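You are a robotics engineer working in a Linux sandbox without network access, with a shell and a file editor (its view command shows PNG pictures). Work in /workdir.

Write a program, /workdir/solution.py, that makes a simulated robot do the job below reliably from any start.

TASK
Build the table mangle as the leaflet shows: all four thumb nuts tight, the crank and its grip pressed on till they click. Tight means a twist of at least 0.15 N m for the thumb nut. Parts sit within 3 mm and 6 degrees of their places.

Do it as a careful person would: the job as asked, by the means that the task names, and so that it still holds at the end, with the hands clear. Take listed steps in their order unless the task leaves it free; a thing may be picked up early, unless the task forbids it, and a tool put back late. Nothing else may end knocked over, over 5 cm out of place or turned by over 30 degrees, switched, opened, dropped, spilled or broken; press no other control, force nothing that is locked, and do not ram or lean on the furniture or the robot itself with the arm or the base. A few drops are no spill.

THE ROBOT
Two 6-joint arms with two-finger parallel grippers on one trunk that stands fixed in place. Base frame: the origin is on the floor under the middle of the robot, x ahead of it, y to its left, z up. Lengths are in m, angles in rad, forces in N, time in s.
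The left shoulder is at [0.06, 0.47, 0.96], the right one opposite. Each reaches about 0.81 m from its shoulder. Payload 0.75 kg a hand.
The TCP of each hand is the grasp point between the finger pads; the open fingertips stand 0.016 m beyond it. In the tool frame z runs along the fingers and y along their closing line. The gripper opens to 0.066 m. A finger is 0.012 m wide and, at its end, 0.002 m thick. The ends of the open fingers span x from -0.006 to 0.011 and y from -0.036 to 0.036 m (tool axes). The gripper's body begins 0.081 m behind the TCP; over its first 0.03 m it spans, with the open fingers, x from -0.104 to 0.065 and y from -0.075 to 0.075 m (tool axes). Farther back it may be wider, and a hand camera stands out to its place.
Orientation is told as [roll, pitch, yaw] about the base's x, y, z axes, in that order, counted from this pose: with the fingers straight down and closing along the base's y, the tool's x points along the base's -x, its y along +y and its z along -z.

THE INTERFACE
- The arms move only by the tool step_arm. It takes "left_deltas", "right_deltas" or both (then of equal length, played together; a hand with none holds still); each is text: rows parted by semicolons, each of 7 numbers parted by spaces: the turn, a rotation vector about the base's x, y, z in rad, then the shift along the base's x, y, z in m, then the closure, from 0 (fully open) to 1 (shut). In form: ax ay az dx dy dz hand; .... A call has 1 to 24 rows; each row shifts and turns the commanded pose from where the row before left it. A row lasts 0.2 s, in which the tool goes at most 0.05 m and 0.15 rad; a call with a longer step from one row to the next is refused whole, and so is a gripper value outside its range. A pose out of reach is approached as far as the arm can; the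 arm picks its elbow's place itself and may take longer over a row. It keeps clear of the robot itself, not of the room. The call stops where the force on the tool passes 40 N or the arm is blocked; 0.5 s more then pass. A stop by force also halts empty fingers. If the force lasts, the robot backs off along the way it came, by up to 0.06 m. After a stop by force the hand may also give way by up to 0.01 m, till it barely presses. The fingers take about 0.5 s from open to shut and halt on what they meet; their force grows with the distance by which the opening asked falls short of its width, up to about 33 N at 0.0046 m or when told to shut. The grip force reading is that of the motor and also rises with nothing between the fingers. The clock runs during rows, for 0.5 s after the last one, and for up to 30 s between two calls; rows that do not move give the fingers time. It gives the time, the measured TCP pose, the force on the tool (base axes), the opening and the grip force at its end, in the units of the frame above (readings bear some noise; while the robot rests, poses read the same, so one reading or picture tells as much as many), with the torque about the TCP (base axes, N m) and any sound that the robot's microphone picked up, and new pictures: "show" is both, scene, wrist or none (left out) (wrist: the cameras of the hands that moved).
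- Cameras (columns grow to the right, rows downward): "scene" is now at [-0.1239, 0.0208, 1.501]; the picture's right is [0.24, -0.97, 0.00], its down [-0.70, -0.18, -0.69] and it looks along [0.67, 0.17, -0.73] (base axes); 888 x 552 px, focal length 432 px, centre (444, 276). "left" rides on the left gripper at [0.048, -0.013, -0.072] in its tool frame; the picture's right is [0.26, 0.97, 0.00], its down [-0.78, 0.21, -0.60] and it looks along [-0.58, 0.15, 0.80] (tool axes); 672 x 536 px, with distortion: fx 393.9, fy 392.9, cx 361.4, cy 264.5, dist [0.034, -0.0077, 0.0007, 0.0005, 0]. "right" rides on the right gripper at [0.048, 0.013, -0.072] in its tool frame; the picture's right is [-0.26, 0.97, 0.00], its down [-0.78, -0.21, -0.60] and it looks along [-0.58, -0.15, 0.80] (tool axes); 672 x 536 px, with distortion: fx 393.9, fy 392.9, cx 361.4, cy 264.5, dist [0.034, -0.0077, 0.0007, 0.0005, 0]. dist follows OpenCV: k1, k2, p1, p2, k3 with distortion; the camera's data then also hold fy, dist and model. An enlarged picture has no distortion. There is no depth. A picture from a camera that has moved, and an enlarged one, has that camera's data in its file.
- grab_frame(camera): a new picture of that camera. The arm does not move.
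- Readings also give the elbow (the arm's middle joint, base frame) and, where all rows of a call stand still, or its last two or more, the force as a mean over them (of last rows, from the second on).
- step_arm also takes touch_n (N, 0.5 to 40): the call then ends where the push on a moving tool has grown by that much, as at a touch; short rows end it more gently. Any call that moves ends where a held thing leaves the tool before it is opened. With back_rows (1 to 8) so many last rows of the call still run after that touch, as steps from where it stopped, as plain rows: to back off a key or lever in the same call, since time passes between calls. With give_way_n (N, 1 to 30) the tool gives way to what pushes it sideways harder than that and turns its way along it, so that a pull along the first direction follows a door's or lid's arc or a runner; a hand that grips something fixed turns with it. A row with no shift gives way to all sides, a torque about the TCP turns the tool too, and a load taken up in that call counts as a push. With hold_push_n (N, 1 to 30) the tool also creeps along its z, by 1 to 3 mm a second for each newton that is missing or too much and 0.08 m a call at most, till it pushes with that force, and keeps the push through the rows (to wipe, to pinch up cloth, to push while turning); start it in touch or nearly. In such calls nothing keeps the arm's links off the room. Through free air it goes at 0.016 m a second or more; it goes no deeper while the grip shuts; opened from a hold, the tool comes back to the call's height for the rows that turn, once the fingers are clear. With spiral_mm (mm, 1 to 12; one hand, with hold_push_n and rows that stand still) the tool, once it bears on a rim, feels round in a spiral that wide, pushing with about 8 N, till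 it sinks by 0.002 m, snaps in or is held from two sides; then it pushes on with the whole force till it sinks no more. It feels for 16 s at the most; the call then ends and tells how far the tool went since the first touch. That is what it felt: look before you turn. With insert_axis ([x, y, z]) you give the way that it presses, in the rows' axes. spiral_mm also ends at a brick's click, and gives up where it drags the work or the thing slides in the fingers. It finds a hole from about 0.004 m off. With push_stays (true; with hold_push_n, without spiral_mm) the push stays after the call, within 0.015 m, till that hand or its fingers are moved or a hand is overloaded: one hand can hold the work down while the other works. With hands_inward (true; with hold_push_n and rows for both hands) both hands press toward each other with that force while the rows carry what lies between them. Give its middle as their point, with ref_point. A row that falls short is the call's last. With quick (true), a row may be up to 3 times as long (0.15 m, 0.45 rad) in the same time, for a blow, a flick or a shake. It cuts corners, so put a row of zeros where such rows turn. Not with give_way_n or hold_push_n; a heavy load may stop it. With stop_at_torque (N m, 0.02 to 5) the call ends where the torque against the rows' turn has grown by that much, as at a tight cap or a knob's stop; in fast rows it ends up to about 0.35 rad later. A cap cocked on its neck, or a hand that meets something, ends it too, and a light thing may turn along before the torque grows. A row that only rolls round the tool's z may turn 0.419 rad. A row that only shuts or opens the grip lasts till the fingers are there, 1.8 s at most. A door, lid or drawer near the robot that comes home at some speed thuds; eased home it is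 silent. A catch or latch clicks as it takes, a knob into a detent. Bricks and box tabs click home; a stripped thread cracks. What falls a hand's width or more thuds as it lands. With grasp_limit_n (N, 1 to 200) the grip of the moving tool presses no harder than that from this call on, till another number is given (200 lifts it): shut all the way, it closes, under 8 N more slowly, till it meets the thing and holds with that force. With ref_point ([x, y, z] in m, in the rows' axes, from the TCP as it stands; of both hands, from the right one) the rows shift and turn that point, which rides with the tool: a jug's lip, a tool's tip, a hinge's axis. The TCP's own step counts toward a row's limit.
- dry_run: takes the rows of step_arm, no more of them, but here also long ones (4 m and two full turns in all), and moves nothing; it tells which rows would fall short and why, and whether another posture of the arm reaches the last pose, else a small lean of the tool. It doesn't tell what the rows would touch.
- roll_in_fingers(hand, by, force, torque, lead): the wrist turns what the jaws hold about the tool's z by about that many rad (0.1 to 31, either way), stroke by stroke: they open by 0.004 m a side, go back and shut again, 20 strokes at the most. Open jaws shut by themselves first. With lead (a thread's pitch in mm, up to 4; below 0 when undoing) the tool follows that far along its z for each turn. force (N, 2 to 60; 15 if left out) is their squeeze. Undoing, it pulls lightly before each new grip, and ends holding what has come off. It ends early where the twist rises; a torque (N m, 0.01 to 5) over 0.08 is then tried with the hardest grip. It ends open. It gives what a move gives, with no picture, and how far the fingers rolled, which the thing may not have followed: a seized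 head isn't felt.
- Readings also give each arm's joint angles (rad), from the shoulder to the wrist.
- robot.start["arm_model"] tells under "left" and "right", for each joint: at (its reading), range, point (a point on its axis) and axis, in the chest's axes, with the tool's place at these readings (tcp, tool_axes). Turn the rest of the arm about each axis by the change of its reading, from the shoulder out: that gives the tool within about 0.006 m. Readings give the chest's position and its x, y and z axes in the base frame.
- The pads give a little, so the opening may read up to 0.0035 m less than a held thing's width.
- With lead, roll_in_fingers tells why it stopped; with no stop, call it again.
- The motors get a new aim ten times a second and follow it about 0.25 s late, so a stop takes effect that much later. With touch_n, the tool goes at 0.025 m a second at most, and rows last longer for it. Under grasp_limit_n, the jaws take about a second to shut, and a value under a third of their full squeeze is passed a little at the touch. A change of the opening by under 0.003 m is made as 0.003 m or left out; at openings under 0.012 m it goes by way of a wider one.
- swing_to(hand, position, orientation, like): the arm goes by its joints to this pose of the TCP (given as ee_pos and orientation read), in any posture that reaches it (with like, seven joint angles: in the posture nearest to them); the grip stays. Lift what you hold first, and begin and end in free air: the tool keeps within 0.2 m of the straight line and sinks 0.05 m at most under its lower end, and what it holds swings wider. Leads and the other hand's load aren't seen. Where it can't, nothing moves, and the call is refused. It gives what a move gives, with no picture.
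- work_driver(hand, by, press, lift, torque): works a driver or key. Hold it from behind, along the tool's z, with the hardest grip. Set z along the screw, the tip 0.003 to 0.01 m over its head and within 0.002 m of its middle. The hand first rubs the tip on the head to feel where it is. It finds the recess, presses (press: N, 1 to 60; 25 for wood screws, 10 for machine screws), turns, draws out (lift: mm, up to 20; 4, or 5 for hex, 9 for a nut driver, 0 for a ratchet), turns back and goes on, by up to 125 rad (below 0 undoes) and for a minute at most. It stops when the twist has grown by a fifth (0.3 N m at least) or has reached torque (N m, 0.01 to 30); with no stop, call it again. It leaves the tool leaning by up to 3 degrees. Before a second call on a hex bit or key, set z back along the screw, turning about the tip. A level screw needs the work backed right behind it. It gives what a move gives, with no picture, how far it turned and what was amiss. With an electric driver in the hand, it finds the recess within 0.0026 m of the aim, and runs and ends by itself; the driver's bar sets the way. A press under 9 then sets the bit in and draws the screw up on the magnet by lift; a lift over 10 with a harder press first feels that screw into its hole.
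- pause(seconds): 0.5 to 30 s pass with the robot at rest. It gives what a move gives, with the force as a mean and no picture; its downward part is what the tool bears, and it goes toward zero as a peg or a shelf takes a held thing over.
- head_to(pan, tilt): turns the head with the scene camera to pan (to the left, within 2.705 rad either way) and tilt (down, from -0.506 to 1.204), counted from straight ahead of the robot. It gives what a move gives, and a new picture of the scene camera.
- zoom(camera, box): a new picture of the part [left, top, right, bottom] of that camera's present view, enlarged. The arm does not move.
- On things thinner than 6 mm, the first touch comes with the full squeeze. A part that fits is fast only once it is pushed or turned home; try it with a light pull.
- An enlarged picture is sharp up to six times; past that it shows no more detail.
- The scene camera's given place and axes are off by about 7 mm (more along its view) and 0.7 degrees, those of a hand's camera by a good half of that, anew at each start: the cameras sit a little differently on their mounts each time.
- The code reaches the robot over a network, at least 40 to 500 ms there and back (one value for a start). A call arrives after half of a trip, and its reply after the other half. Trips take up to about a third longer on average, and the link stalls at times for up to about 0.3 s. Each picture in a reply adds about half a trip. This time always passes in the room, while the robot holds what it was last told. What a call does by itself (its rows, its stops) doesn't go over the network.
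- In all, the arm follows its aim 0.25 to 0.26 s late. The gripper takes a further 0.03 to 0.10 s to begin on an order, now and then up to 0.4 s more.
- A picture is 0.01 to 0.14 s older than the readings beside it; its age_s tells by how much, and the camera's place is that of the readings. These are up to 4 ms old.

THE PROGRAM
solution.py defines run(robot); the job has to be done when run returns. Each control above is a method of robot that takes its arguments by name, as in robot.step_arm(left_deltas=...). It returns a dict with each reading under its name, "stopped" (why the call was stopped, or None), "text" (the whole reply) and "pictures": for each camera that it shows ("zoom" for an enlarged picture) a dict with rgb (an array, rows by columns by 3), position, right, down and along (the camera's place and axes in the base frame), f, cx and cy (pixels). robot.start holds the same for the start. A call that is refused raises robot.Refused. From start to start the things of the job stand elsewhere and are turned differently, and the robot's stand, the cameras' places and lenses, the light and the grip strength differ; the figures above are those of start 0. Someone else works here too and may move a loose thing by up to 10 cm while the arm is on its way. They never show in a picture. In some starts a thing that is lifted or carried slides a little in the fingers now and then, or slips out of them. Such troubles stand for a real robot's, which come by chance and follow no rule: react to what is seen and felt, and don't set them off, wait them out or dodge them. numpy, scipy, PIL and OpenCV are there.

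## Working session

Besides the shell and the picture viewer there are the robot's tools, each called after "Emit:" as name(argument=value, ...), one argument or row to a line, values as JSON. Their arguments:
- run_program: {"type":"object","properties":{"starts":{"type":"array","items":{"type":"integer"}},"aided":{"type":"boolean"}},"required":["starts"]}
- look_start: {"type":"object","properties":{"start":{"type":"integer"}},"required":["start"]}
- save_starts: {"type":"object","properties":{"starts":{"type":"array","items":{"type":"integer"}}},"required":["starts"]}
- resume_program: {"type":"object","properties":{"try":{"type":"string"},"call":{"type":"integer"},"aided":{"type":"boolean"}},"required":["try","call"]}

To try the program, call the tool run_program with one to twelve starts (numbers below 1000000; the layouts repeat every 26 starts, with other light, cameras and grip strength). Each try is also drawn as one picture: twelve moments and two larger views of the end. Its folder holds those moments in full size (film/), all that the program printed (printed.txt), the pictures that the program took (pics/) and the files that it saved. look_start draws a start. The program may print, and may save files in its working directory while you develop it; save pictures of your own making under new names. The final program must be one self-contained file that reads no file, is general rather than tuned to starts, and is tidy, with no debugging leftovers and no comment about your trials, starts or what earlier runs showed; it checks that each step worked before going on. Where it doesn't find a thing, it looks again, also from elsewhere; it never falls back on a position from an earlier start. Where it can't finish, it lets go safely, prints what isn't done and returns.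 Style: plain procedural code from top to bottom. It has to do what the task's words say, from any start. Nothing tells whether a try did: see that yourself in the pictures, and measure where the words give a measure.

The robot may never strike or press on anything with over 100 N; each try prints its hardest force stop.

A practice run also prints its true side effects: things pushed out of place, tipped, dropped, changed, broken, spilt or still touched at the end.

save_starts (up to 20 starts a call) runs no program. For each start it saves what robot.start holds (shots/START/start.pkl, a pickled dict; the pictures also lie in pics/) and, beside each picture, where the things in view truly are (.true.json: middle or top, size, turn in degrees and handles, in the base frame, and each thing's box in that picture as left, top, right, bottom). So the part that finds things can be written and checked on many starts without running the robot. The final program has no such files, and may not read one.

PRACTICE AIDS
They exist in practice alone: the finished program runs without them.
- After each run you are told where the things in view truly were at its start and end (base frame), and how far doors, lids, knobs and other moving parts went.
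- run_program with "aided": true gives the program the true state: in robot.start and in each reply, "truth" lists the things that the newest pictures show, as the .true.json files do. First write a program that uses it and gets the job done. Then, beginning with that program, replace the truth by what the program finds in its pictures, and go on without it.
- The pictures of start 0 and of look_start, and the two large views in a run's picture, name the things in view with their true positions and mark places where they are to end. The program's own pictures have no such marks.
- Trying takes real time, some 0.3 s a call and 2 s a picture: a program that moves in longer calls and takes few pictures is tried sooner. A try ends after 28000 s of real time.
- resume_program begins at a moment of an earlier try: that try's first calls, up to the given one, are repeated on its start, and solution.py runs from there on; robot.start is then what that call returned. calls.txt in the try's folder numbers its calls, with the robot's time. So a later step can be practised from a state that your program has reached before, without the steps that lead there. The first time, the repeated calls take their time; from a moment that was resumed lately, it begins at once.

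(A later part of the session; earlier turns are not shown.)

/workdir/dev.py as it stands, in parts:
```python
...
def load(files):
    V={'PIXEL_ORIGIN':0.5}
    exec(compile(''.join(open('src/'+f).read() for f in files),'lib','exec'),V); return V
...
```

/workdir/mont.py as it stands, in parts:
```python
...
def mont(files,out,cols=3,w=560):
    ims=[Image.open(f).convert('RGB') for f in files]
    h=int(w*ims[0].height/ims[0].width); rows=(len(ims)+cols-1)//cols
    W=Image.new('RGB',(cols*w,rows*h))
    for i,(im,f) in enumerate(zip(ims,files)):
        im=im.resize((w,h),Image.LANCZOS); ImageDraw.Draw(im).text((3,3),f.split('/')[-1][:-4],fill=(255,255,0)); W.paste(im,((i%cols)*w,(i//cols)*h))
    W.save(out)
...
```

```bash
cd /workdir; cat src/10_math.py; cat src/30_vision.py
```

```text
"""Builds the table mangle from the parts on the bench.

Every part has a solid model. Pictures are matched against the models' edges, which tells where
the parts lie, where the hands truly are and how a part sits in the fingers.
"""
import os

os.environ.setdefault("OPENBLAS_NUM_THREADS", "1")

import cv2
import numpy as np
from scipy.spatial import ConvexHull

cv2.setNumThreads(1)
MM = 0.001
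DEG = np.pi / 180
X, Y, Z = np.eye(3)


# ---------------------------------------------------------------- poses (4 x 4 matrices)

def unit(v):
    v = np.asarray(v, float)
    return v / np.maximum(np.linalg.norm(v, axis=-1, keepdims=True), 1e-12)


def norm(v):
    return float(np.linalg.norm(v))


def turn(vector):
    """The rotation matrix of a rotation vector."""
    return cv2.Rodrigues(np.asarray(vector, float))[0]


def turn_vector(R):
    axis = np.array([R[2, 1] - R[1, 2], R[0, 2] - R[2, 0], R[1, 0] - R[0, 1]]) / 2
    sine, cosine = norm(axis), (np.trace(R) - 1) / 2
    if sine < 1e-4 and cosine < 0:
        return cv2.Rodrigues(np.ascontiguousarray(R))[0].ravel()
    return axis * (np.arctan2(sine, cosine) / sine if sine > 1e-9 else 1.0)


def turn_between(a, b):
    """The shortest rotation that takes direction a to direction b."""
    axis = np.cross(a, b)
    if norm(axis) < 1e-9:
        axis = np.cross(a, X if abs(a[0]) < 0.9 else Y)
    return turn(unit(axis) * angle_between(a, b))


def angle_between(a, b):
    return float(np.arccos(np.clip(unit(a) @ unit(b), -1, 1)))


def pose(at=(0, 0, 0), R=None):
    T = np.eye(4)
    T[:3, 3] = at
    if R is not None:
        T[:3, :3] = R
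    return T


def spot(x, y, z, R=None):
    """A pose given in millimetres."""
    return pose(np.array([x, y, z]) * MM, R)


def inverse(T):
    return pose(-T[:3, :3].T @ T[:3, 3], T[:3, :3].T)


def carry(T, points):
    return np.asarray(points) @ T[:3, :3].T + T[:3, 3]


def nudge(step, pivot):
    """The motion that turns by step[3:] about the pivot and shifts it by step[:3]."""
    R = turn(step[3:])
    return pose(pivot + step[:3] - R @ pivot, R)


def step_of(motion, pivot):
    return np.r_[carry(motion, pivot) - pivot, turn_vector(motion[:3, :3])]


def spread(shift, angle):
    """The covariance of a step, from its deviations in mm and degrees (one or three of each)."""
    return np.diag(np.r_[np.ones(3) * shift * MM, np.ones(3) * angle * DEG] ** 2)


# ---------------------------------------------------------------- solid models

def solid(corners):
    """The convex hull of corners (mm): its planes, and its edges with their two face normals."""
    corners = np.unique(np.round(np.asarray(corners, float), 6), axis=0) * MM
    hull = ConvexHull(corners)
    edges = []
    for face, (triangle, neighbours) in enumerate(zip(hull.simplices, hull.neighbors)):
        for k, other in enumerate(neighbours):
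            n1, n2 = hull.equations[face, :3], hull.equations[other, :3]
            if other > face and n1 @ n2 < 0.9999:
                edges.append([corners[triangle[k - 1]], corners[triangle[k - 2]], n1, n2])
    distinct = np.unique(np.round(hull.equations, 4) + 0.0, axis=0, return_index=True)[1]
    return {"planes": hull.equations[distinct], "corners": corners[hull.vertices], "edges": np.array(edges)}


def block(x, y, z, top=0.0, foot=0.0, corner=0.0):
    """A box between the given bounds, its top, foot and upright corners bevelled."""
    def outline(inset, height):
        (x0, x1), (y0, y1) = sorted(x), sorted(y)
        arc = np.linspace(0, np.pi / 2, 5)
        radius = max(corner - inset, 0.0)
        keep = inset + radius
        return [(cx + sx * radius * np.cos(a), cy + sy * radius * np.sin(a), height) for a in arc
                for cx, sx in ((x0 + keep, -1), (x1 - keep, 1)) for cy, sy in ((y0 + keep, -1), (y1 - keep, 1))]
    return solid(outline(foot, z[0]) + outline(0, z[0] + foot) + outline(0, z[1] - top) + outline(top, z[1]))


def circle(radius, centre, axis):
    count = 48 if radius > 12 else 32 if radius > 5 else 20
    a = np.arange(count)[:, None] * 2 * np.pi / count
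    u = unit(np.cross(axis, X if abs(axis[0]) < 0.9 else Y))
    return np.asarray(centre) + radius * 1.003 * (np.cos(a) * u + np.sin(a) * np.cross(axis, u))


def rod(radius, ends, axis=Z, at=(0, 0, 0), bevels=(0, 0)):
    """A cylinder along an axis through a point, its two ends bevelled."""
    (a, b), (p, q) = ends, bevels
    profile = [(radius - p, a), (radius, a + p), (radius, b - q), (radius - q, b)]
    return solid(np.vstack([circle(r, np.asarray(at) + h * axis, axis) for r, h in profile]))


def mark(outline, normal):
    """The edges of a closed outline (mm) on a face, such as the rim of a hole."""
    outline = np.asarray(outline, float) * MM
    return np.array([[a, b, normal, normal] for a, b in zip(outline, np.roll(outline, 1, 0))])


def hole(radius, centre, normal):
    return mark(circle(radius, centre, normal), normal)


def square(x, y, z):
    return mark([(x[0], y[0], z), (x[1], y[0], z), (x[1], y[1], z), (x[0], y[1], z)], Z)


def depth_in(body, points):
    """How deep points lie in a solid (below zero: outside)."""
    return -(points @ body["planes"][:, :3].T + body["planes"][:, 3]).max(axis=1)


def shape(solids, marks=(), spacing=1.0):
    """A model: solids, and points along those of their edges that no other solid covers."""
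    rows = []
    for index, edges in enumerate([body["edges"] for body in solids] + list(marks)):
        lengths = np.linalg.norm(edges[:, 1] - edges[:, 0], axis=1)
        counts = np.maximum(1, np.round(lengths / (spacing * MM))).astype(int)
        share = np.concatenate([(np.arange(n) + 0.5) / n for n in counts])[:, None]
        a, b, n1, n2 = np.repeat(edges, counts, axis=0).transpose(1, 0, 2)
        points, free = a + share * (b - a), np.ones(len(a), bool)
        for other in solids[:index] + solids[index + 1:] if index < len(solids) else []:
            for out, back in ((n1, n2), (n2, n1)):
                free &= depth_in(other, points + 0.1 * MM * (out - 0.5 * unit(back - out * (out * back).sum(1)[:, None]))) < 0
        sharp = ((n1 * n2).sum(1) < 0.9) | (index >= len(solids))
        rows.append(np.c_[points, unit(b - a), n1, n2, sharp, np.repeat(lengths / counts, counts)][free])
    rows = np.vstack(rows)
    corners = np.vstack([body["corners"] for body in solids])
    low, high = corners.min(0), corners.max(0)
    return {"solids": solids, "points": rows[:, :3], "along": rows[:, 3:6], "n1": rows[:, 6:9], "n2": rows[:, 9:12],
            "sharp": rows[:, 12] > 0, "length": rows[:, 13], "rank": np.arange(len(rows)) * 0.6180339887 % 1,
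            "corners": corners, "low": low, "high": high, "middle": (low + high) / 2, "radius": norm(high - low) / 2}


# ---------------------------------------------------------------- pictures

def view_of(picture):
    """A picture without distortion, with its camera's pose."""
    rgb, f, cx, cy = np.ascontiguousarray(picture["rgb"]), picture["f"], picture["cx"], picture["cy"]
    valid = np.ones(rgb.shape[:2], np.uint8)
    if "dist" in picture:
        lens = np.array([[f, 0, cx], [0, picture["fy"], cy], [0, 0, 1]])
        plain = np.array([[f, 0, cx], [0, f, cy], [0, 0, 1]])
        maps = cv2.initUndistortRectifyMap(lens, np.array(picture["dist"], float), None, plain, rgb.shape[1::-1], cv2.CV_32FC1)
        rgb, valid = cv2.remap(rgb, *maps, cv2.INTER_CUBIC), cv2.remap(valid, *maps, cv2.INTER_NEAREST)
    u, _, vt = np.linalg.svd(np.column_stack([picture["right"], picture["down"], picture["along"]]))
    told = pose(picture["position"], u @ vt)
    valid = cv2.erode(valid, np.ones((7, 7), np.uint8), borderValue=0)
    return {"rgb": rgb, "valid": valid, "f": f, "centre": np.array([cx, cy]) - PIXEL_ORIGIN, "told": told, "pose": told, "smooth": {}}


def project(view, points):
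    local = carry(inverse(view["pose"]), points)
    return view["centre"] + view["f"] * local[..., :2] / np.maximum(local[..., 2:], 0.005), local[..., 2]


def sight_line(view, pixel):
    return unit(view["pose"][:3, :3] @ np.r_[(np.asarray(pixel) - view["centre"]) / view["f"], 1])


def smoothed(view, blur):
    """The picture with its dark tones lifted, blurred by so many pixels."""
    if blur not in view["smooth"]:
        tones = np.log(np.arange(256, dtype=np.float32) + 45) * 110
        view["smooth"][blur] = cv2.GaussianBlur(tones[view["rgb"]], (0, 0), blur)
    return view["smooth"][blur]


def hidden(view, points, pixels, things):
    """Which points the things hide from the camera."""
    out = np.zeros(len(points), bool)
    if not len(points):
        return out
    low, high = pixels.min(0), pixels.max(0)
    for thing in things:
        model, back = thing["shape"], inverse(thing["pose"])
        middle, distance = project(view, carry(thing["pose"], model["middle"]))
        reach = 2 * view["f"] * model["radius"] / max(distance - model["radius"], 1e-4)
        if distance < -model["radius"] or np.any(middle + reach < low) or np.any(middle - reach > high):
            continue
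        eye, local = carry(back, view["pose"][:3, 3]), carry(back, points)
        local = local + unit(eye - local) * 0.25 * MM
        for body in model["solids"]:
            outline, depth = project(view, carry(thing["pose"], body["corners"]))
            near = ~out
            if depth.min() > 0.006:
                near &= np.all((pixels >= outline.min(0)) & (pixels <= outline.max(0)), axis=1)
            if near.any() and depth.max() > 0:
                normals, offsets = body["planes"][:, :3], body["planes"][:, 3] + 0.04 * MM - thing.get("margin", 0)
                start, end = local[near] @ normals.T + offsets, normals @ eye + offsets
                crossing = start / np.where(np.abs(start - end) < 1e-12, 1e-12, start - end)
                enter = np.where(start > 0, np.where(end < start, crossing, 9), 0).max(axis=1)
                leave = np.where((end > 0) & (start <= 0), crossing, 1).min(axis=1)
                out[near] = (enter < leave) & (end.max() > 0)
    return out


def visible_edges(view, group, others, gap):
    """Points on the edges of a group of things that the view shows, about gap pixels apart.

    Gives the points, their edges' normals in the picture (outward on an outline), whether they lie
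    on an outline, and the thing that each belongs to.
    """
    found, height, width = [], *view["valid"].shape
    for index, thing in enumerate(group):
        model, T = thing["shape"], thing["pose"]
        to_eye = carry(inverse(T), view["pose"][:3, 3]) - model["points"]
        distance = np.linalg.norm(to_eye, axis=1)
        f1, f2 = (model["n1"] * to_eye).sum(1) / distance, (model["n2"] * to_eye).sum(1) / distance
        outline = (f1 > 0) != (f2 > 0)
        keep = (outline | (np.minimum(f1, f2) > 0.08) & model["sharp"]) & (model["rank"] * gap * distance < model["length"] * view["f"])
        points, along = carry(T, model["points"][keep]), model["along"][keep] @ T[:3, :3].T
        outward = (model["n1"] + model["n2"])[keep] @ T[:3, :3].T
        pixels, depth = project(view, points)
        tangent = project(view, points + along * 1e-4)[0] - pixels
        normals = unit(tangent[:, ::-1] * [1, -1])
        normals *= np.where(((project(view, points + outward * 1e-4)[0] - pixels) * normals).sum(1) < 0, -1, 1)[:, None]
        column, row = np.clip(np.round(pixels), 0, [width - 1, height - 1]).astype(int).T
        good = (depth > 0.02) & (view["valid"][row, column] > 0) & (np.linalg.norm(tangent, axis=1) * depth > 0.25e-4 * view["f"])
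        found.append(np.c_[points, normals, outline[keep], np.full(len(points), index), pixels][good])
    found = np.vstack(found)
    found = found[~hidden(view, found[:, :3], found[:, 7:], list(group) + list(others) + view.get("screens", []))]
    return found[:, :3], found[:, 3:5], found[:, 5] > 0, found[:, 6].astype(int)


def edge_candidates(view, pixels, normals, reach):
    """For each pixel the strongest edges across its normal: their offsets and strengths (0 to 1)."""
    blur = 0.7 if reach < 8 else 1.2 if reach < 20 else 2.0
    stride = 0.5 if reach < 8 else 1.0
    offsets = np.arange(-reach - 1, reach + 1.01, stride)
    line = pixels[:, None] + offsets[None, :, None] * normals[:, None]
    image, tangents = smoothed(view, blur), normals[:, None, ::-1] * [1, -1]
    slopes = [np.gradient(cv2.remap(image, (line + side * blur * tangents).astype(np.float32), None, cv2.INTER_CUBIC,
                                    borderMode=cv2.BORDER_REPLICATE), stride, axis=1) for side in (-2.0, 0.0, 2.0)]
    slope = np.linalg.norm(sum(slopes) / 3, axis=2) - 0.25 * np.linalg.norm(slopes[0] - slopes[2], axis=2)
    left, middle, right = slope[:, :-2], slope[:, 1:-1], slope[:, 2:]
    peaks = np.where((middle > left) & (middle >= right), np.maximum(middle - 0.6, 0), 0)
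    best = np.argsort(-peaks, axis=1)[:, :5]
    left, middle, right, peaks = (np.take_along_axis(a, best, 1) for a in (left, middle, right, peaks))
    exact = 0.5 * (left - right) / np.minimum(left - 2 * middle + right, -1e-6)
    return offsets[1:-1][best] + stride * np.clip(exact, -0.5, 0.5), peaks / (peaks + 4.0 / blur)


def edge_slopes(view, points, normals, pivot):
    """How far a step about the pivot moves the points across their edges, in pixels."""
    R = view["pose"][:3, :3]
    local = (points - view["pose"][:3, 3]) @ R
    across = np.c_[normals, -(normals * local[:, :2]).sum(1) / local[:, 2]] * view["f"] / local[:, 2:] @ R.T
    return np.c_[across, np.cross(points - pivot, across)]


def moved(group, motion):
    return [dict(thing, pose=motion @ thing["pose"]) for thing in group]


def match(views, group, others, prior, pivot, reaches=(10, 4), start=None, gap=5.0):
    """The rigid motion of a group of things that lays their edges on those in the pictures.

    prior is the covariance of that motion as a step about the pivot. The result also holds the
    step's covariance, the number of edge points and the share of them that found an edge.
    """
    motion, weight = np.eye(4) if start is None else start, np.linalg.inv(prior)
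    result = {"motion": motion, "score": 0.0, "count": 0, "cov": prior, "seen": np.zeros((6, 6))}
    for reach in reaches:
        here, centre, data = moved(group, motion), carry(motion, pivot), []
        for view in views:
            points, normals, _, _ = visible_edges(view, here, others, gap if reach < 8 else 1.5 * gap)
            if len(points):
                data.append((edge_slopes(view, points, normals, centre), *edge_candidates(view, project(view, points)[0], normals, reach)))
        if not data:
            return dict(result, score=0.0, count=0)
        slopes, offsets, strengths = (np.vstack(part) for part in zip(*data))
        step, so_far = np.zeros(6), step_of(motion, pivot)
        for width in np.geomspace(reach / 2, max(0.7, reach / 7), 7):
            share = strengths * np.exp(-0.5 * ((offsets - (slopes @ step)[:, None]) / width) ** 2)
            total = share.sum(1) + 1e-9
            trust = total / (total + 0.2) * np.minimum(total, 1) / (2 * width) ** 2
            seen = slopes.T @ (slopes * trust[:, None])
            step = np.linalg.solve(seen + weight, slopes.T @ (trust * (share * offsets).sum(1) / total) - weight @ so_far)
        motion = nudge(step, centre) @ motion
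        hits = (strengths * np.exp(-0.5 * ((offsets - (slopes @ step)[:, None]) / 1.0) ** 2)).max(axis=1)
        result = {"motion": motion, "score": float(hits.mean()), "count": len(hits), "cov": np.linalg.inv(seen + weight), "seen": seen}
    return result


def best_shifts(view, group, others, reach, count=3):
    """The shifts in the picture, of up to reach pixels, at which the group's edges meet most edges."""
    scale = max(1, int(round(reach / 25)))
    points, normals, _, _ = visible_edges(view, group, others, 3.0 * scale)
    if len(points) < 8:
        return []
    image = smoothed(view, 0.7 if scale == 1 else 1.2 if scale == 2 else 2.0)[::scale, ::scale]
    gx, gy = cv2.Sobel(image, -1, 1, 0) / 8, cv2.Sobel(image, -1, 0, 1) / 8
    xx, xy, yy = (gx * gx).sum(2), (gx * gy).sum(2), (gy * gy).sum(2)
    power = np.sqrt(xx + yy) + 1e-6
    span = int(reach / scale) + 1
    fields = [np.pad(cv2.GaussianBlur(a / power / (power + 6), (0, 0), 1.0), span) for a in (xx - yy, 2 * xy)]
    pixels = np.clip(np.round(project(view, points)[0] / scale), 0, np.array(power.shape[::-1]) - 1).astype(int)
    total = np.zeros((2 * span + 1,) * 2, np.float32)
    for (u, v), (nx, ny) in zip(pixels, normals):
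        window = np.s_[v:v + 2 * span + 1, u:u + 2 * span + 1]
        total += (nx * nx - ny * ny) * fields[0][window] + 2 * nx * ny * fields[1][window]
    rows, columns = np.nonzero(total == cv2.dilate(total, np.ones((5, 5), np.uint8)))
    order = np.argsort(-total[rows, columns])[:count]
    return [(total[rows[k], columns[k]] / len(pixels), (np.array([columns[k], rows[k]]) - span) * scale) for k in order]


def search(view, group, others, prior, pivot, reach, rolls=(0,), count=3):
    """Like match, for a group that may be up to reach pixels off and rolled about the line of sight."""
    eye = view["pose"][:3, 3]
    pixel, starts = project(view, pivot)[0], []
    for roll in rolls:
        rolled = nudge(np.r_[0, 0, 0, unit(pivot - eye) * roll * DEG], pivot)
        for value, shift in best_shifts(view, moved(group, rolled), others, reach, count):
            starts.append((value, pose(eye + sight_line(view, pixel + shift) * norm(pivot - eye) - pivot) @ rolled))
    starts.sort(key=lambda start: -start[0])
    starts = [motion for value, motion in starts[:count] if value > 0.6 * starts[0][0]] or [None]
    results = [match([view], group, others, prior, pivot, (max(8, reach // 4), 8, 4), start) for start in starts]
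    return max(results, key=lambda result: result["score"] * min(1, result["count"] / 30))
```

```bash
cd /workdir; cat models_par.py dev.py cal1.py src/kin0.py src/explib.py
```

```text
D0=dict(bx0=-235,bx1=65,by=370,pw=60,pl=113,ph=10,pc=2,pb=1,sy=95,sox=41.5,soy=13.5,sz=30,sb=1,six=36.5,siy=8.5,sc=1.5,
 rx=53.5,rw=2,rl=50,rz=15,rb=1,hx=42,hy=14,hz=12,hb=1,hix=36.5,hiy=8.5,
 fw=36,ft=8,fs=7.5,fsb=45,fh=142,fc=1.5,stx=24,str=3,stz=158,stb=1,
 lw=7,lh=15,lg=8.5,ly=13.5,lx=16,lhx=7.5,lz=22.5,lc=1,
 uw=7,uh=7.5,ug=8.5,uy=13.5,ux=16,uhx=7.5,uz=22.5,upr=3,upz=32,upb=1,
 kx=8,ky=14,kz=18,kr=3.3,
 tp0=83,tp1=107,tw=36,tz=8,tbw=15,tbz=8,trl=60,trw=7,trz=26,trb=1.5,thr=3.5,thy=95,
 rr=20,rl2=82,rbv=1.5,jr=7,jl=114,jb=0.5,sr=4.5,sl=133,sbv=0.5,
 nr=10.7,ncr=8,ncz=4,nz=15,nhr=3,
 gr=9,gl=34,gb=2,ghr=3.5,
 chr=9,chl=20,chh=4.5,caw=6,ca0=12,ca1=18,cal=50,cpl=44,cpr=3,cpe=38,
 qx=50,qy=79,qz=20,qc=8,qf=2,qw=1.5)
def make(name,d,V):
    g=type('o',(),d); block,rod,hole,square,shape,X,Y,Z=[V[k] for k in 'block rod hole square shape X Y Z'.split()]
    S=(-1,1); pm=lambda a:(-a,a)
    if name=='board': return shape([block((g.bx0,g.bx1),pm(g.by),(-10,0))],spacing=3)
    if name=='base':
        return shape([block(pm(g.pw),pm(g.pl),(0,g.ph),top=g.pb,corner=g.pc)]+[block(pm(g.sox),(s*g.sy-g.soy,s*g.sy+g.soy),(g.ph,g.sz),top=g.sb) for s in S]
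          +[block((s*g.rx-g.rw,s*g.rx+g.rw),pm(g.rl),(g.ph,g.rz),top=g.rb) for s in S],
          [square(pm(g.six+c),(s*g.sy-g.siy-c,s*g.sy+g.siy+c),g.sz+0.01) for s in S for c in (g.sc,)],spacing=1.5)
    if name=='holder': return shape([block(pm(g.hx),pm(g.hy),(0,g.hz),top=g.hb)],spacing=1.5)
    if name=='frame':
        return shape([block(pm(g.fw),pm(g.ft),(0,g.fsb))]+[block((s*g.fs,s*g.fw),pm(g.ft),(g.fsb,g.fh),top=g.fc) for s in S]+[rod(g.str,(g.fh,g.stz),Z,(s*g.stx,0,0),(0,g.stb)) for s in S],spacing=1.2)
    if name=='lower bearing':
        return shape([block(pm(g.lw),pm(g.ly),(0,g.lh))]+[block((s*g.lw,s*g.lx),(t*g.lg,t*g.ly),(0,g.lh)) for s in S for t in S]+[block((s*g.lhx,s*g.lx),(t*g.lg,t*g.ly),(g.lh,g.lz),top=g.lc) for s in S for t in S],spacing=.7)
    if name=='upper bearing':
        return shape([block(pm(g.uw),pm(g.uy),(g.uh,g.uz))]+[block((s*g.uw,s*g.ux),(t*g.ug,t*g.uy),(g.uh,g.uz)) for s in S for t in S]+[block((s*g.uhx,s*g.ux),(t*g.ug,t*g.uy),(0,g.uh)) for s in S for t in S]+[rod(g.upr,(g.uz,g.upz),bevels=(0,g.upb))],spacing=.7)
    if name=='rubber buffer': return shape([block(pm(g.kx),pm(g.ky),(0,g.kz))],[hole(g.kr,(0,0,g.kz),Z)],spacing=.7)
    if name=='top bar':
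        return shape([block(pm(g.tw),(s*g.tp0,s*g.tp1),(0,g.tz)) for s in S]+[block(pm(g.tbw),pm(g.tp0),(0,g.tbz)),block(pm(g.trw),pm(g.trl),(g.tbz,g.trz),top=g.trb)],[hole(g.thr,(s*g.stx,t*g.thy,g.tz),Z) for s in S for t in S],spacing=1.2)
    if name in('top roller','drive roller'):
        return shape([rod(g.rr,pm(g.rl2),Y,bevels=(g.rbv,g.rbv)),rod(g.jr,(g.rl2,g.jl),Y,bevels=(0,g.jb)),rod(g.jr,(-g.jl,-g.rl2),Y,bevels=(g.jb,0))]+([rod(g.sr,(-g.sl,-g.jl),Y,bevels=(g.sbv,0))] if name[0]=='d' else []),spacing=1.5)
    if name=='thumb nut': return shape([rod(g.ncr,(0,g.ncz)),rod(g.nr,(g.ncz,g.nz))],[hole(g.nhr,(0,0,g.nz),Z),hole(g.nhr,(0,0,0),-Z)],spacing=.7)
    if name=='grip': return shape([rod(g.gr,(-g.gl,0),Y,bevels=(g.gb,0))],[hole(g.ghr,(0,0,0),Y)],spacing=.7)
    if name=='crank':
        return shape([rod(g.chr,(-g.chl,0),Y),block(pm(g.caw),(-g.ca1,-g.ca0),(-g.cal,-6)),rod(g.cpr,(-g.cpe,-g.ca1),Y,(0,0,-g.cpl))],[hole(g.chh,(0,0,0),Y),hole(g.chh,(0,-g.chl,0),-Y)],spacing=.7)
    if name=='drip pan':
        return shape([block(pm(g.qx),pm(g.qy),(0,g.qz),foot=g.qf,corner=g.qc)],spacing=1.5)
import json,glob,pickle,sys,os
import numpy as np
from PIL import Image,ImageDraw
np.set_printoptions(precision=2,suppress=True,linewidth=200)
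def load(files):
    V={'PIXEL_ORIGIN':0.5}
    exec(compile(''.join(open('src/'+f).read() for f in files),'lib','exec'),V); return V
def picture(f):
    p=json.load(open(f[:-4]+'.json')); p['rgb']=np.asarray(Image.open(f).convert('RGB')); return p
def overlay(V,view,group,others=(),s=1,crop=None,gap=3,col=(0,255,255)):
    im=Image.fromarray(view['rgb']); 
    pts=V['visible_edges'](view,group,others,gap)[0]; uv=V['project'](view,pts)[0]
    if crop=='auto' and len(uv): crop=(*(uv.min(0)-20).astype(int),*(uv.max(0)+20).astype(int))
    if crop is not None and crop!='auto': im=im.crop(crop); uv=uv-crop[:2]
    if s>20: s=s/max(im.size)
    im=im.resize((int(im.width*s),int(im.height*s)),Image.BICUBIC); d=ImageDraw.Draw(im)
    for u,v in (uv+.5)*s-.5: d.rectangle((u,v,u+0.9,v+0.9),fill=col)
    return im
def sheet(ims,out='pics/m.png',cols=3,labels=None):
    w=max(i.width for i in ims); h=max(i.height for i in ims)
    W=Image.new('RGB',(cols*w,h*((len(ims)+cols-1)//cols)))
    for k,i in enumerate(ims):
        i=i.copy()
        if labels: ImageDraw.Draw(i).text((3,3),str(labels[k]),fill=(255,255,0),font_size=14,stroke_width=1,stroke_fill=(0,0,0))
        W.paste(i,(k%cols*w,k//cols*h))
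    W.save(out)
from dev import *
import time
from models_par import *
V=load(['10_math.py','30_vision.py']); globals().update({k:v for k,v in V.items() if k[0]!='_'})
names=['board','base','holder','frame','lower bearing','upper bearing','rubber buffer','top bar','top roller','drive roller','thumb nut','grip','crank','drip pan']
def scene(truth,O,M):
    th=lambda n,T:dict(name=n,shape=M[n],pose=T)
    B=pose(O); W=[th('board',B),th('base',B),th('holder',B@spot(0,255,0)),th('holder',B@spot(0,330,0))]
    for t in truth:
        n=t['name']; c=np.array(t['centre']); R=turn(Z*(t['yaw']+90)*DEG)
        if n=='side frame': W.append(th('frame',pose([c[0],c[1],.75],R)))
        elif 'roller' in n: W.append(th(n,pose([c[0],c[1]+(.0095 if n[0]=='d' else 0),.774])))
        elif n!='crank' and t['tilt']==0: W.append(th(n,pose([c[0],c[1],.75],R)))
    return W
if __name__=='__main__':
    t=time.time(); M={n:make(n,D0,V) for n in names}; print(time.time()-t,{n:len(M[n]['points']) for n in M})
    W=scene(json.load(open('shots/1/pics/000_scene.true.json'))['things'],np.array([.463,.15,.75]),M)
    out={}; ims=[]; lab=[]
    for f in sorted(glob.glob('runs/006_start1/pics/*.png'))[3:]:
        if 'scene' in f: continue
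        v=view_of(picture(f)); t=time.time()
        if v['f']<500: v['valid'][cv2.dilate((cv2.blur(v['rgb'],(5,5)).max(2)<32).astype('uint8'),np.ones((9,9)))>0]=0
        eye,ax=v['pose'][:3,3],v['pose'][:3,2]; piv=eye+ax*(0.76-eye[2])/ax[2]
        r=search(v,W,[],spread(15,3),piv,int(v['f']*0.085) if v['f']<2000 else 60,rolls=(-4,-2,0,2,4))
        r=match([v],W,[],spread(15,3),piv,(8,4),r['motion'])
        v['pose']=inverse(r['motion'])@v['pose']; e=inverse(v['told'])@v['pose']
        print(f[-13:-4],'%.2f'%r['score'],r['count'],1000*(v['pose'][:3,3]-eye),turn_vector(v['pose'][:3,:3]@v['told'][:3,:3].T)/DEG,'%.1fs'%(time.time()-t))
        out[f]=(v['pose'],r['score'])
    pickle.dump(out,open('cal1.pkl','wb'))
import numpy as np
from scipy.spatial.transform import Rotation as Rot
R0=np.diag([-1.,1.,-1.])
UP,OFF,FORE,HAND=0.30585,0.19595,0.3,0.2
def rx(a): c,s=np.cos(a),np.sin(a); return np.array([[1,0,0],[0,c,-s],[0,s,c]])
def ry(a): c,s=np.cos(a),np.sin(a); return np.array([[c,0,s],[0,1,0],[-s,0,c]])
def rz(a): c,s=np.cos(a),np.sin(a); return np.array([[c,-s,0],[s,c,0],[0,0,1]])
SH={'left':np.array([.06,.47,.96]),'right':np.array([.06,-.47,.96])}
SG={'left':-1,'right':1}
def fk(h,q,full=False):
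    s=SG[h]; R1=rz(s*q[0]); e=SH[h]+R1@ry(q[1]+OFF)@[0,0,UP]
    R3=R1@ry(q[1]+q[2]); w=e+R3[:,2]*FORE
    R4=R3@rz(s*q[3]); R5=R4@ry(q[4]); R6=R5@rz(s*q[5]); p=w+R6[:,2]*HAND
    if not full: return p,R6
    ax=np.array([[0,0,s],R1[:,1],R1[:,1],s*R3[:,2],R4[:,1],s*R5[:,2]]); pt=np.array([SH[h],SH[h],e,w,w,w])
    return p,R6,np.vstack([np.cross(ax,p-pt).T,ax.T])
def ikn(h,p,R,q):
    q=np.array(q,float)
    for i in range(30):
        p1,R1,J=fk(h,q,True); e=np.r_[p-p1,Rot.from_matrix(R@R1.T).as_rotvec()]
        q+=np.linalg.solve(J.T@J+1e-8*np.eye(6),J.T@e)
    return q
def q6(r,h): return np.array(r[h+'_joint angles'])[[0,1,3,4,5,6]]
def rd(r,h): return np.array(r[h+'_ee_pos']), Rot.from_euler('xyz', r[h+'_orientation']).as_matrix() @ R0
LIM=np.array([[-3.05,3.05],[-1.81,1.22],[0.2,3.1],[-3.05,3.05],[-1.83,2.19],[-3.05,3.05]])
def ik(h,p,R):
    s=SG[h]; w=p-R[:,2]*HAND-SH[h]; az=np.arctan2(w[1],w[0]); r=np.hypot(w[0],w[1]); d=np.linalg.norm(w)
    c=(d*d-UP*UP-FORE*FORE)/(2*UP*FORE)
    if abs(c)>0.985: return None
    e=np.arccos(c); q1=np.arctan2(r,w[2])-np.arctan2(FORE*np.sin(e),UP+FORE*c)-OFF; q2=e+OFF
    M=(rz(az)@ry(q1+q2)).T@R
    q=np.array([s*az,q1,q2,s*np.arctan2(M[1,2],M[0,2]),np.arccos(np.clip(M[2,2],-1,1)),s*np.arctan2(M[2,1],-M[2,0])])
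    return q if np.all((q>LIM[:,0])&(q<LIM[:,1])) else None
import numpy as np, pickle, time, os
from scipy.spatial.transform import Rotation as Rot
R0 = np.diag([-1., 1., -1.])
LOG = []
def rd(r, h):
    return np.array(r[h+'_ee_pos']), Rot.from_euler('xyz', r[h+'_orientation']).as_matrix() @ R0
class Arm:
    def __init__(s, robot, h):
        s.robot, s.h = robot, h
        s.p, s.R = rd(robot.start, h); s.g = 0.
    def go(s, p=None, R=None, g=None, n=None, still=0, tag='', **kw):
        p = s.p if p is None else np.array(p, float); R = s.R if R is None else R
        if g is not None: s.g = g
        w = Rot.from_matrix(R @ s.R.T).as_rotvec(); d = p - s.p
        N = n or max(1, int(np.ceil(max(np.linalg.norm(d)/0.03, np.linalg.norm(w)/0.12))))
        rows = ["%.6f %.6f %.6f %.6f %.6f %.6f %.4f" % (*(w/N), *(d/N), s.g)]*N + ["0 0 0 0 0 0 %.4f" % s.g]*still
        while rows:
            k = dict(kw)
            if len(rows) > 24: k.pop('show', None)
            t = time.time()
            r = s.robot.step_arm(**{s.h+'_deltas': ";".join(rows[:24])}, **k); rows = rows[24:]
            if r['stopped']: print(tag, 'STOPPED', r['stopped']); break
        s.p, s.R = p, R
        log(r, tag, hand=s.h, cmd_p=p, cmd_R=R, g=s.g, real=time.time()-t)
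        return r
def log(r, tag, **kw):
    e = {k: v for k, v in r.items() if k != 'pictures'}
    e['pics'] = {c: {a: b for a, b in p.items() if a != 'rgb'} for c, p in r.get('pictures', {}).items()}
    e.update(tag=tag, **kw); LOG.append(e)
def save():
    pickle.dump(LOG, open('log.pkl', 'wb'))
def ori(yaw=0, tilt=0, az=0):
    """fingers lean by tilt toward azimuth az; yaw about vertical (degrees)"""
    a = np.radians(az)
    return Rot.from_rotvec(np.radians(tilt)*np.array([np.sin(a), -np.cos(a), 0])).as_matrix() @ Rot.from_euler('z', yaw, degrees=True).as_matrix() @ R0
```

```bash
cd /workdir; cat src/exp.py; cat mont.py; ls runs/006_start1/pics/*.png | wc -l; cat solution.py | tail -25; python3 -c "
import json
print(json.dumps(json.load(open('shots/1/pics/000_scene.true.json')))[:3000])"
```

```text
import numpy as np
from scipy.spatial.transform import Rotation as Rot
R0=np.diag([-1.,1.,-1.])
UP,OFF,FORE,HAND=0.30585,0.19595,0.3,0.2
def rx(a): c,s=np.cos(a),np.sin(a); return np.array([[1,0,0],[0,c,-s],[0,s,c]])
def ry(a): c,s=np.cos(a),np.sin(a); return np.array([[c,0,s],[0,1,0],[-s,0,c]])
def rz(a): c,s=np.cos(a),np.sin(a); return np.array([[c,-s,0],[s,c,0],[0,0,1]])
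SH={'left':np.array([.06,.47,.96]),'right':np.array([.06,-.47,.96])}
SG={'left':-1,'right':1}
def fk(h,q,full=False):
    s=SG[h]; R1=rz(s*q[0]); e=SH[h]+R1@ry(q[1]+OFF)@[0,0,UP]
    R3=R1@ry(q[1]+q[2]); w=e+R3[:,2]*FORE
    R4=R3@rz(s*q[3]); R5=R4@ry(q[4]); R6=R5@rz(s*q[5]); p=w+R6[:,2]*HAND
    if not full: return p,R6
    ax=np.array([[0,0,s],R1[:,1],R1[:,1],s*R3[:,2],R4[:,1],s*R5[:,2]]); pt=np.array([SH[h],SH[h],e,w,w,w])
    return p,R6,np.vstack([np.cross(ax,p-pt).T,ax.T])
def ikn(h,p,R,q):
    q=np.array(q,float)
    for i in range(30):
        p1,R1,J=fk(h,q,True); e=np.r_[p-p1,Rot.from_matrix(R@R1.T).as_rotvec()]
        q+=np.linalg.solve(J.T@J+1e-8*np.eye(6),J.T@e)
    return q
def q6(r,h): return np.array(r[h+'_joint angles'])[[0,1,3,4,5,6]]
def rd(r,h): return np.array(r[h+'_ee_pos']), Rot.from_euler('xyz', r[h+'_orientation']).as_matrix() @ R0
LIM=np.array([[-3.05,3.05],[-1.81,1.22],[0.2,3.1],[-3.05,3.05],[-1.83,2.19],[-3.05,3.05]])
def ik(h,p,R):
    s=SG[h]; w=p-R[:,2]*HAND-SH[h]; az=np.arctan2(w[1],w[0]); r=np.hypot(w[0],w[1]); d=np.linalg.norm(w)
    c=(d*d-UP*UP-FORE*FORE)/(2*UP*FORE)
    if abs(c)>0.985: return None
    e=np.arccos(c); q1=np.arctan2(r,w[2])-np.arctan2(FORE*np.sin(e),UP+FORE*c)-OFF; q2=e+OFF
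    M=(rz(az)@ry(q1+q2)).T@R
    q=np.array([s*az,q1,q2,s*np.arctan2(M[1,2],M[0,2]),np.arccos(np.clip(M[2,2],-1,1)),s*np.arctan2(M[2,1],-M[2,0])])
    return q if np.all((q>LIM[:,0])&(q<LIM[:,1])) else None
import numpy as np, pickle, time, os
from scipy.spatial.transform import Rotation as Rot
R0 = np.diag([-1., 1., -1.])
LOG = []
def rd(r, h):
    return np.array(r[h+'_ee_pos']), Rot.from_euler('xyz', r[h+'_orientation']).as_matrix() @ R0
class Arm:
    def __init__(s, robot, h):
        s.robot, s.h = robot, h
        s.p, s.R = rd(robot.start, h); s.g = 0.
    def go(s, p=None, R=None, g=None, n=None, still=0, tag='', **kw):
        p = s.p if p is None else np.array(p, float); R = s.R if R is None else R
        if g is not None: s.g = g
        w = Rot.from_matrix(R @ s.R.T).as_rotvec(); d = p - s.p
        N = n or max(1, int(np.ceil(max(np.linalg.norm(d)/0.03, np.linalg.norm(w)/0.12))))
        rows = ["%.6f %.6f %.6f %.6f %.6f %.6f %.4f" % (*(w/N), *(d/N), s.g)]*N + ["0 0 0 0 0 0 %.4f" % s.g]*still
        while rows:
            k = dict(kw)
            if len(rows) > 24: k.pop('show', None)
            t = time.time()
            r = s.robot.step_arm(**{s.h+'_deltas': ";".join(rows[:24])}, **k); rows = rows[24:]
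            if r['stopped']: print(tag, 'STOPPED', r['stopped']); break
        s.p, s.R = p, R
        log(r, tag, hand=s.h, cmd_p=p, cmd_R=R, g=s.g, real=time.time()-t)
        return r
def log(r, tag, **kw):
    e = {k: v for k, v in r.items() if k != 'pictures'}
    e['pics'] = {c: {a: b for a, b in p.items() if a != 'rgb'} for c, p in r.get('pictures', {}).items()}
    e.update(tag=tag, **kw); LOG.append(e)
def save():
    pickle.dump(LOG, open('log.pkl', 'wb'))
def ori(yaw=0, tilt=0, az=0):
    """fingers lean by tilt toward azimuth az; yaw about vertical (degrees)"""
    a = np.radians(az)
    return Rot.from_rotvec(np.radians(tilt)*np.array([np.sin(a), -np.cos(a), 0])).as_matrix() @ Rot.from_euler('z', yaw, degrees=True).as_matrix() @ R0
CAMP={'left':np.array([.048,-.013,-.072]),'right':np.array([.048,.013,-.072])}
CAMA={'left':np.array([-.58,.15,.8]),'right':np.array([-.58,-.15,.8])}
def goq(A,q,**kw):
    q0=ik(A.h,A.p,A.R); n=max(1,int(np.ceil(np.max(np.abs(q-q0)*[5,5,4,2,2,1]))/0.12/1.2))
    rows=[]
    for i in range(1,n+1):
        p,R=fk(A.h,q0+(q-q0)*i/n)
        rows.append("%.6f %.6f %.6f %.6f %.6f %.6f %.4f"%(*Rot.from_matrix(R@A.R.T).as_rotvec(),*(p-A.p),A.g)); A.p,A.R=p,R
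    tag=kw.pop('tag','')
    while rows:
        k=dict(kw)
        if len(rows)>24: k.pop('show',None)
        r=A.robot.step_arm(**{A.h+'_deltas':";".join(rows[:24])},**k); rows=rows[24:]
        if r['stopped']: print('STOP',tag,r['stopped'])
    log(r,tag,hand=A.h,cmd_p=A.p,cmd_R=A.R,cmd_q=q,g=A.g)
    return r
def view(A,T,R,D=0.33,zoom=4,tag='',full=False):
    p=np.array(T)-D*R@CAMA[A.h]-R@CAMP[A.h]; q=ik(A.h,p,R)
    if q is None or p[2]<0.94: print('skip',tag); return
    r=goq(A,q,tag=tag,**({'show':'wrist'} if full else {}))
    if zoom:
        w,hh=336/zoom,268/zoom
        r=A.robot.zoom(camera=A.h,box=[int(361-w),int(264-hh),int(361+w),int(264+hh)]); log(r,'zoom '+tag)
import sys,glob
from PIL import Image,ImageDraw
def mont(files,out,cols=3,w=560):
    ims=[Image.open(f).convert('RGB') for f in files]
    h=int(w*ims[0].height/ims[0].width); rows=(len(ims)+cols-1)//cols
    W=Image.new('RGB',(cols*w,rows*h))
    for i,(im,f) in enumerate(zip(ims,files)):
        im=im.resize((w,h),Image.LANCZOS); ImageDraw.Draw(im).text((3,3),f.split('/')[-1][:-4],fill=(255,255,0)); W.paste(im,((i%cols)*w,(i//cols)*h))
    W.save(out)
if __name__=='__main__':
    d=sys.argv[1]; cols=int(sys.argv[2]); w=int(sys.argv[3])
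    mont([sorted(glob.glob(f'{d}/pics/{int(n):03d}_*.png'))[0] for n in sys.argv[4:]],'pics/m.png',cols,w)
69
    if q is None or p[2]<0.94: print('skip',tag); return
    r=goq(A,q,tag=tag,**({'show':'wrist'} if full else {}))
    if zoom:
        w,hh=336/zoom,268/zoom
        r=A.robot.zoom(camera=A.h,box=[int(361-w),int(264-hh),int(361+w),int(264+hh)]); log(r,'zoom '+tag)
def proj(c,P):
    d=np.array(P)-c['position']; return np.array([c['cx']+c['f']*(d@c['right'])/(d@c['along']), c['cy']+c['f']*(d@c['down'])/(d@c['along'])])
def run(robot):
    L, Rr = Arm(robot,'left'), Arm(robot,'right')
    log(robot.start,'start')
    f=[x for x in robot.start['truth'] if x['name']=='top roller'][0]['centre']
    O=np.array([f[0]+0.126,f[1],0.75])
    goq(L, ik('left',np.array([0.22,0.74,1.12]),ori(50)))
    goq(Rr, ik('right',np.array([0.3,-0.5,1.1]),ori()))
    r=robot.grab_frame(camera='scene'); log(r,'scene'); c=r['pictures']['scene']
    for y0,y1 in ((0.15,0.40),(-0.15,0.15),(-0.40,-0.13)):
        uv=np.array([proj(c,O+[x,y,z]) for x in (-.25,.12) for y in (y0,y1) for z in (0,0.03)])
        r=robot.zoom(camera='scene',box=[int(v) for v in (*uv.min(0),*uv.max(0))]); log(r,'zscene')
    for A,T in ((L,(-.13,.30,0)),(L,(.03,.30,0)),(Rr,(-.15,-.27,0)),(Rr,(0,-.3,0))):
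        T=O+T; az=np.degrees(np.arctan2(*(T-SH[A.h])[[1,0]]))
        for tilt in (-20,-10,0,10,20,30):
            R=ori(az,tilt,az); p=T-0.4*R@CAMA[A.h]-R@CAMP[A.h]
            if ik(A.h,p,R) is not None and p[0]>0.2: break
        view(A,T,R,D=0.4,zoom=1.8,tag='hand')
    save()
{"time_s": 0.0, "things": [{"name": "drip pan", "centre": [0.468, -0.075, 0.76], "size": [0.158, 0.1, 0.02], "yaw": -90.0, "tilt": 0, "foot_top_z": [0.75, 0.77], "box": [472, 255, 539, 297]}, {"name": "side frame", "centre": [0.463, 0.405, 0.829], "size": [0.016, 0.072, 0.158], "yaw": -90.0, "tilt": 0, "foot_top_z": [0.75, 0.908], "box": [290, 207, 322, 269]}, {"name": "lower bearing", "centre": [0.242, 0.323, 0.761], "size": [0.027, 0.032, 0.023], "yaw": -5.0, "tilt": 0, "foot_top_z": [0.75, 0.773], "box": [307, 330, 328, 348]}, {"name": "upper bearing", "centre": [0.26, 0.409, 0.766], "size": [0.027, 0.032, 0.032], "yaw": -110.0, "tilt": 0, "foot_top_z": [0.75, 0.782], "box": [271, 317, 294, 338]}, {"name": "rubber buffer", "centre": [0.256, -0.12, 0.759], "size": [0.028, 0.016, 0.018], "yaw": 33.0, "tilt": 0, "foot_top_z": [0.75, 0.768], "box": [518, 348, 533, 365]}, {"name": "side frame", "centre": [0.463, 0.48, 0.829], "size": [0.016, 0.072, 0.158], "yaw": -90.0, "tilt": 0, "foot_top_z": [0.75, 0.908], "box": [258, 204, 294, 266]}, {"name": "lower bearing", "centre": [0.358, 0.48, 0.761], "size": [0.027, 0.032, 0.023], "yaw": -90.0, "tilt": 0, "foot_top_z": [0.75, 0.773], "box": [260, 280, 279, 297]}, {"name": "upper bearing", "centre": [0.312, 0.457, 0.766], "size": [0.027, 0.032, 0.032], "yaw": 91.0, "tilt": 0, "foot_top_z": [0.75, 0.782], "box": [261, 297, 281, 314]}, {"name": "rubber buffer", "centre": [0.232, -0.211, 0.759], "size": [0.028, 0.016, 0.018], "yaw": 78.0, "tilt": 0, "foot_top_z":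 [0.75, 0.768], "box": [562, 365, 579, 379]}, {"name": "drive roller", "centre": [0.267, 0.14, 0.774], "size": [0.04, 0.04, 0.247], "yaw": 0.0, "tilt": 90, "foot_top_z": [0.75, 0.797], "box": [346, 321, 461, 348]}, {"name": "top roller", "centre": [0.337, 0.15, 0.774], "size": [0.04, 0.04, 0.228], "yaw": 0.0, "tilt": 90, "foot_top_z": [0.75, 0.797], "box": [354, 295, 456, 320]}, {"name": "top bar", "centre": [0.378, 0.33, 0.763], "size": [0.214, 0.072, 0.026], "yaw": 0.0, "tilt": 0, "foot_top_z": [0.75, 0.776], "box": [304, 254, 361, 331]}, {"name": "thumb nut", "centre": [0.283, -0.02, 0.757], "size": [0.022, 0.021, 0.015], "yaw": -90.0, "tilt": 0, "foot_top_z": [0.75, 0.765], "box": [473, 334, 484, 345]}, {"name": "thumb nut", "centre": [0.242, -0.044, 0.757], "size": [0.022, 0.021, 0.015], "yaw": -9.0, "tilt": 0, "foot_top_z": [0.75, 0.765], "box": [483, 352, 494, 364]}, {"name": "thumb nut", "centre": [0.278, -0.167, 0.757], "size": [0.022, 0.021, 0.015], "yaw": 64.0, "tilt": 0, "foot_top_z": [0.75, 0.765], "box": [542, 343, 553, 355]}, {"name": "thumb nut", "centre": [0.324, -0.184, 0.757], "size": [0.022, 0.021, 0.015], "yaw": 119.0, "tilt": 0, "foot_top_z": [0.75, 0.765], "box": [548, 326, 560, 337]}]}
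```

View /workdir/shots/1/pics/000_scene.png

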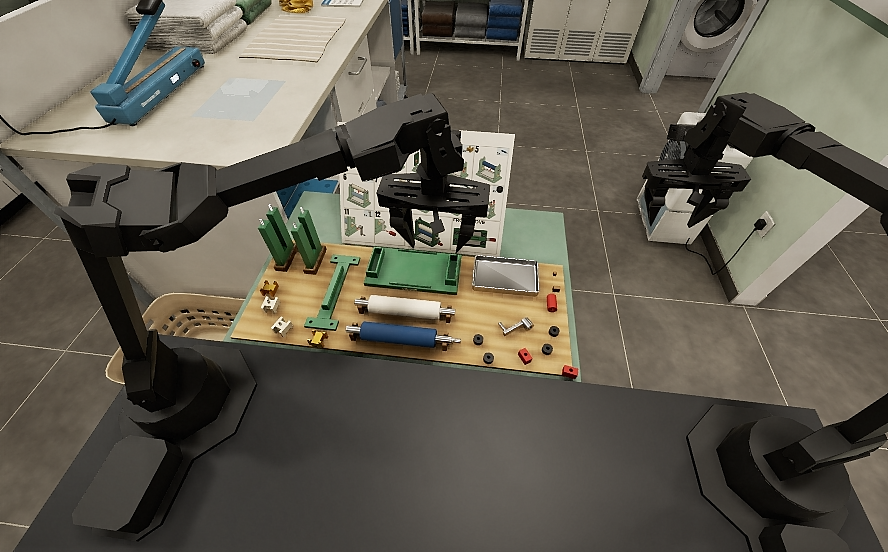

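```bash
cd /workdir; ls runs/004_start0/pics/*.png runs/006_start1/pics/*.png | sed 's/.*pics\///' | tr '\n' ' '; python3 - <<'E'
import glob
from mont import mont
f=sorted(glob.glob('runs/004_start0/pics/*.png'))
mont(f[3:],'pics/m.png',5,380)
E
```

```text
000_left.png 000_right.png 000_scene.png 001_scene.png 002_zoom.png 003_zoom.png 004_zoom.png 005_zoom.png 006_zoom.png 007_zoom.png 008_zoom.png 009_zoom.png 010_zoom.png 011_zoom.png 000_left.png 000_right.png 000_scene.png 004_left.png 005_zoom.png 008_zoom.png 012_zoom.png 015_left.png 016_zoom.png 019_zoom.png 023_zoom.png 024_left.png 026_zoom.png 029_zoom.png 032_zoom.png 033_left.png 034_zoom.png 037_zoom.png 040_left.png 041_zoom.png 044_zoom.png 048_zoom.png 049_left.png 051_zoom.png 054_zoom.png 056_zoom.png 059_left.png 060_zoom.png 063_zoom.png 065_zoom.png 068_zoom.png 069_left.png 070_zoom.png 073_zoom.png 074_left.png 075_zoom.png 078_zoom.png 085_right.png 086_zoom.png 089_zoom.png 092_zoom.png 096_zoom.png 100_zoom.png 102_right.png 103_zoom.png 106_zoom.png 108_zoom.png 112_zoom.png 113_right.png 114_zoom.png 116_zoom.png 119_zoom.png 120_right.png 121_zoom.png 123_zoom.png 126_zoom.png 127_right.png 128_right.png 129_right.png 130_right.png 134_scene.png 135_zoom.png 136_zoom.png 137_zoom.png 138_zoom.png 139_zoom.png 140_zoom.png 141_zoom.png 142_zoom.png 
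```

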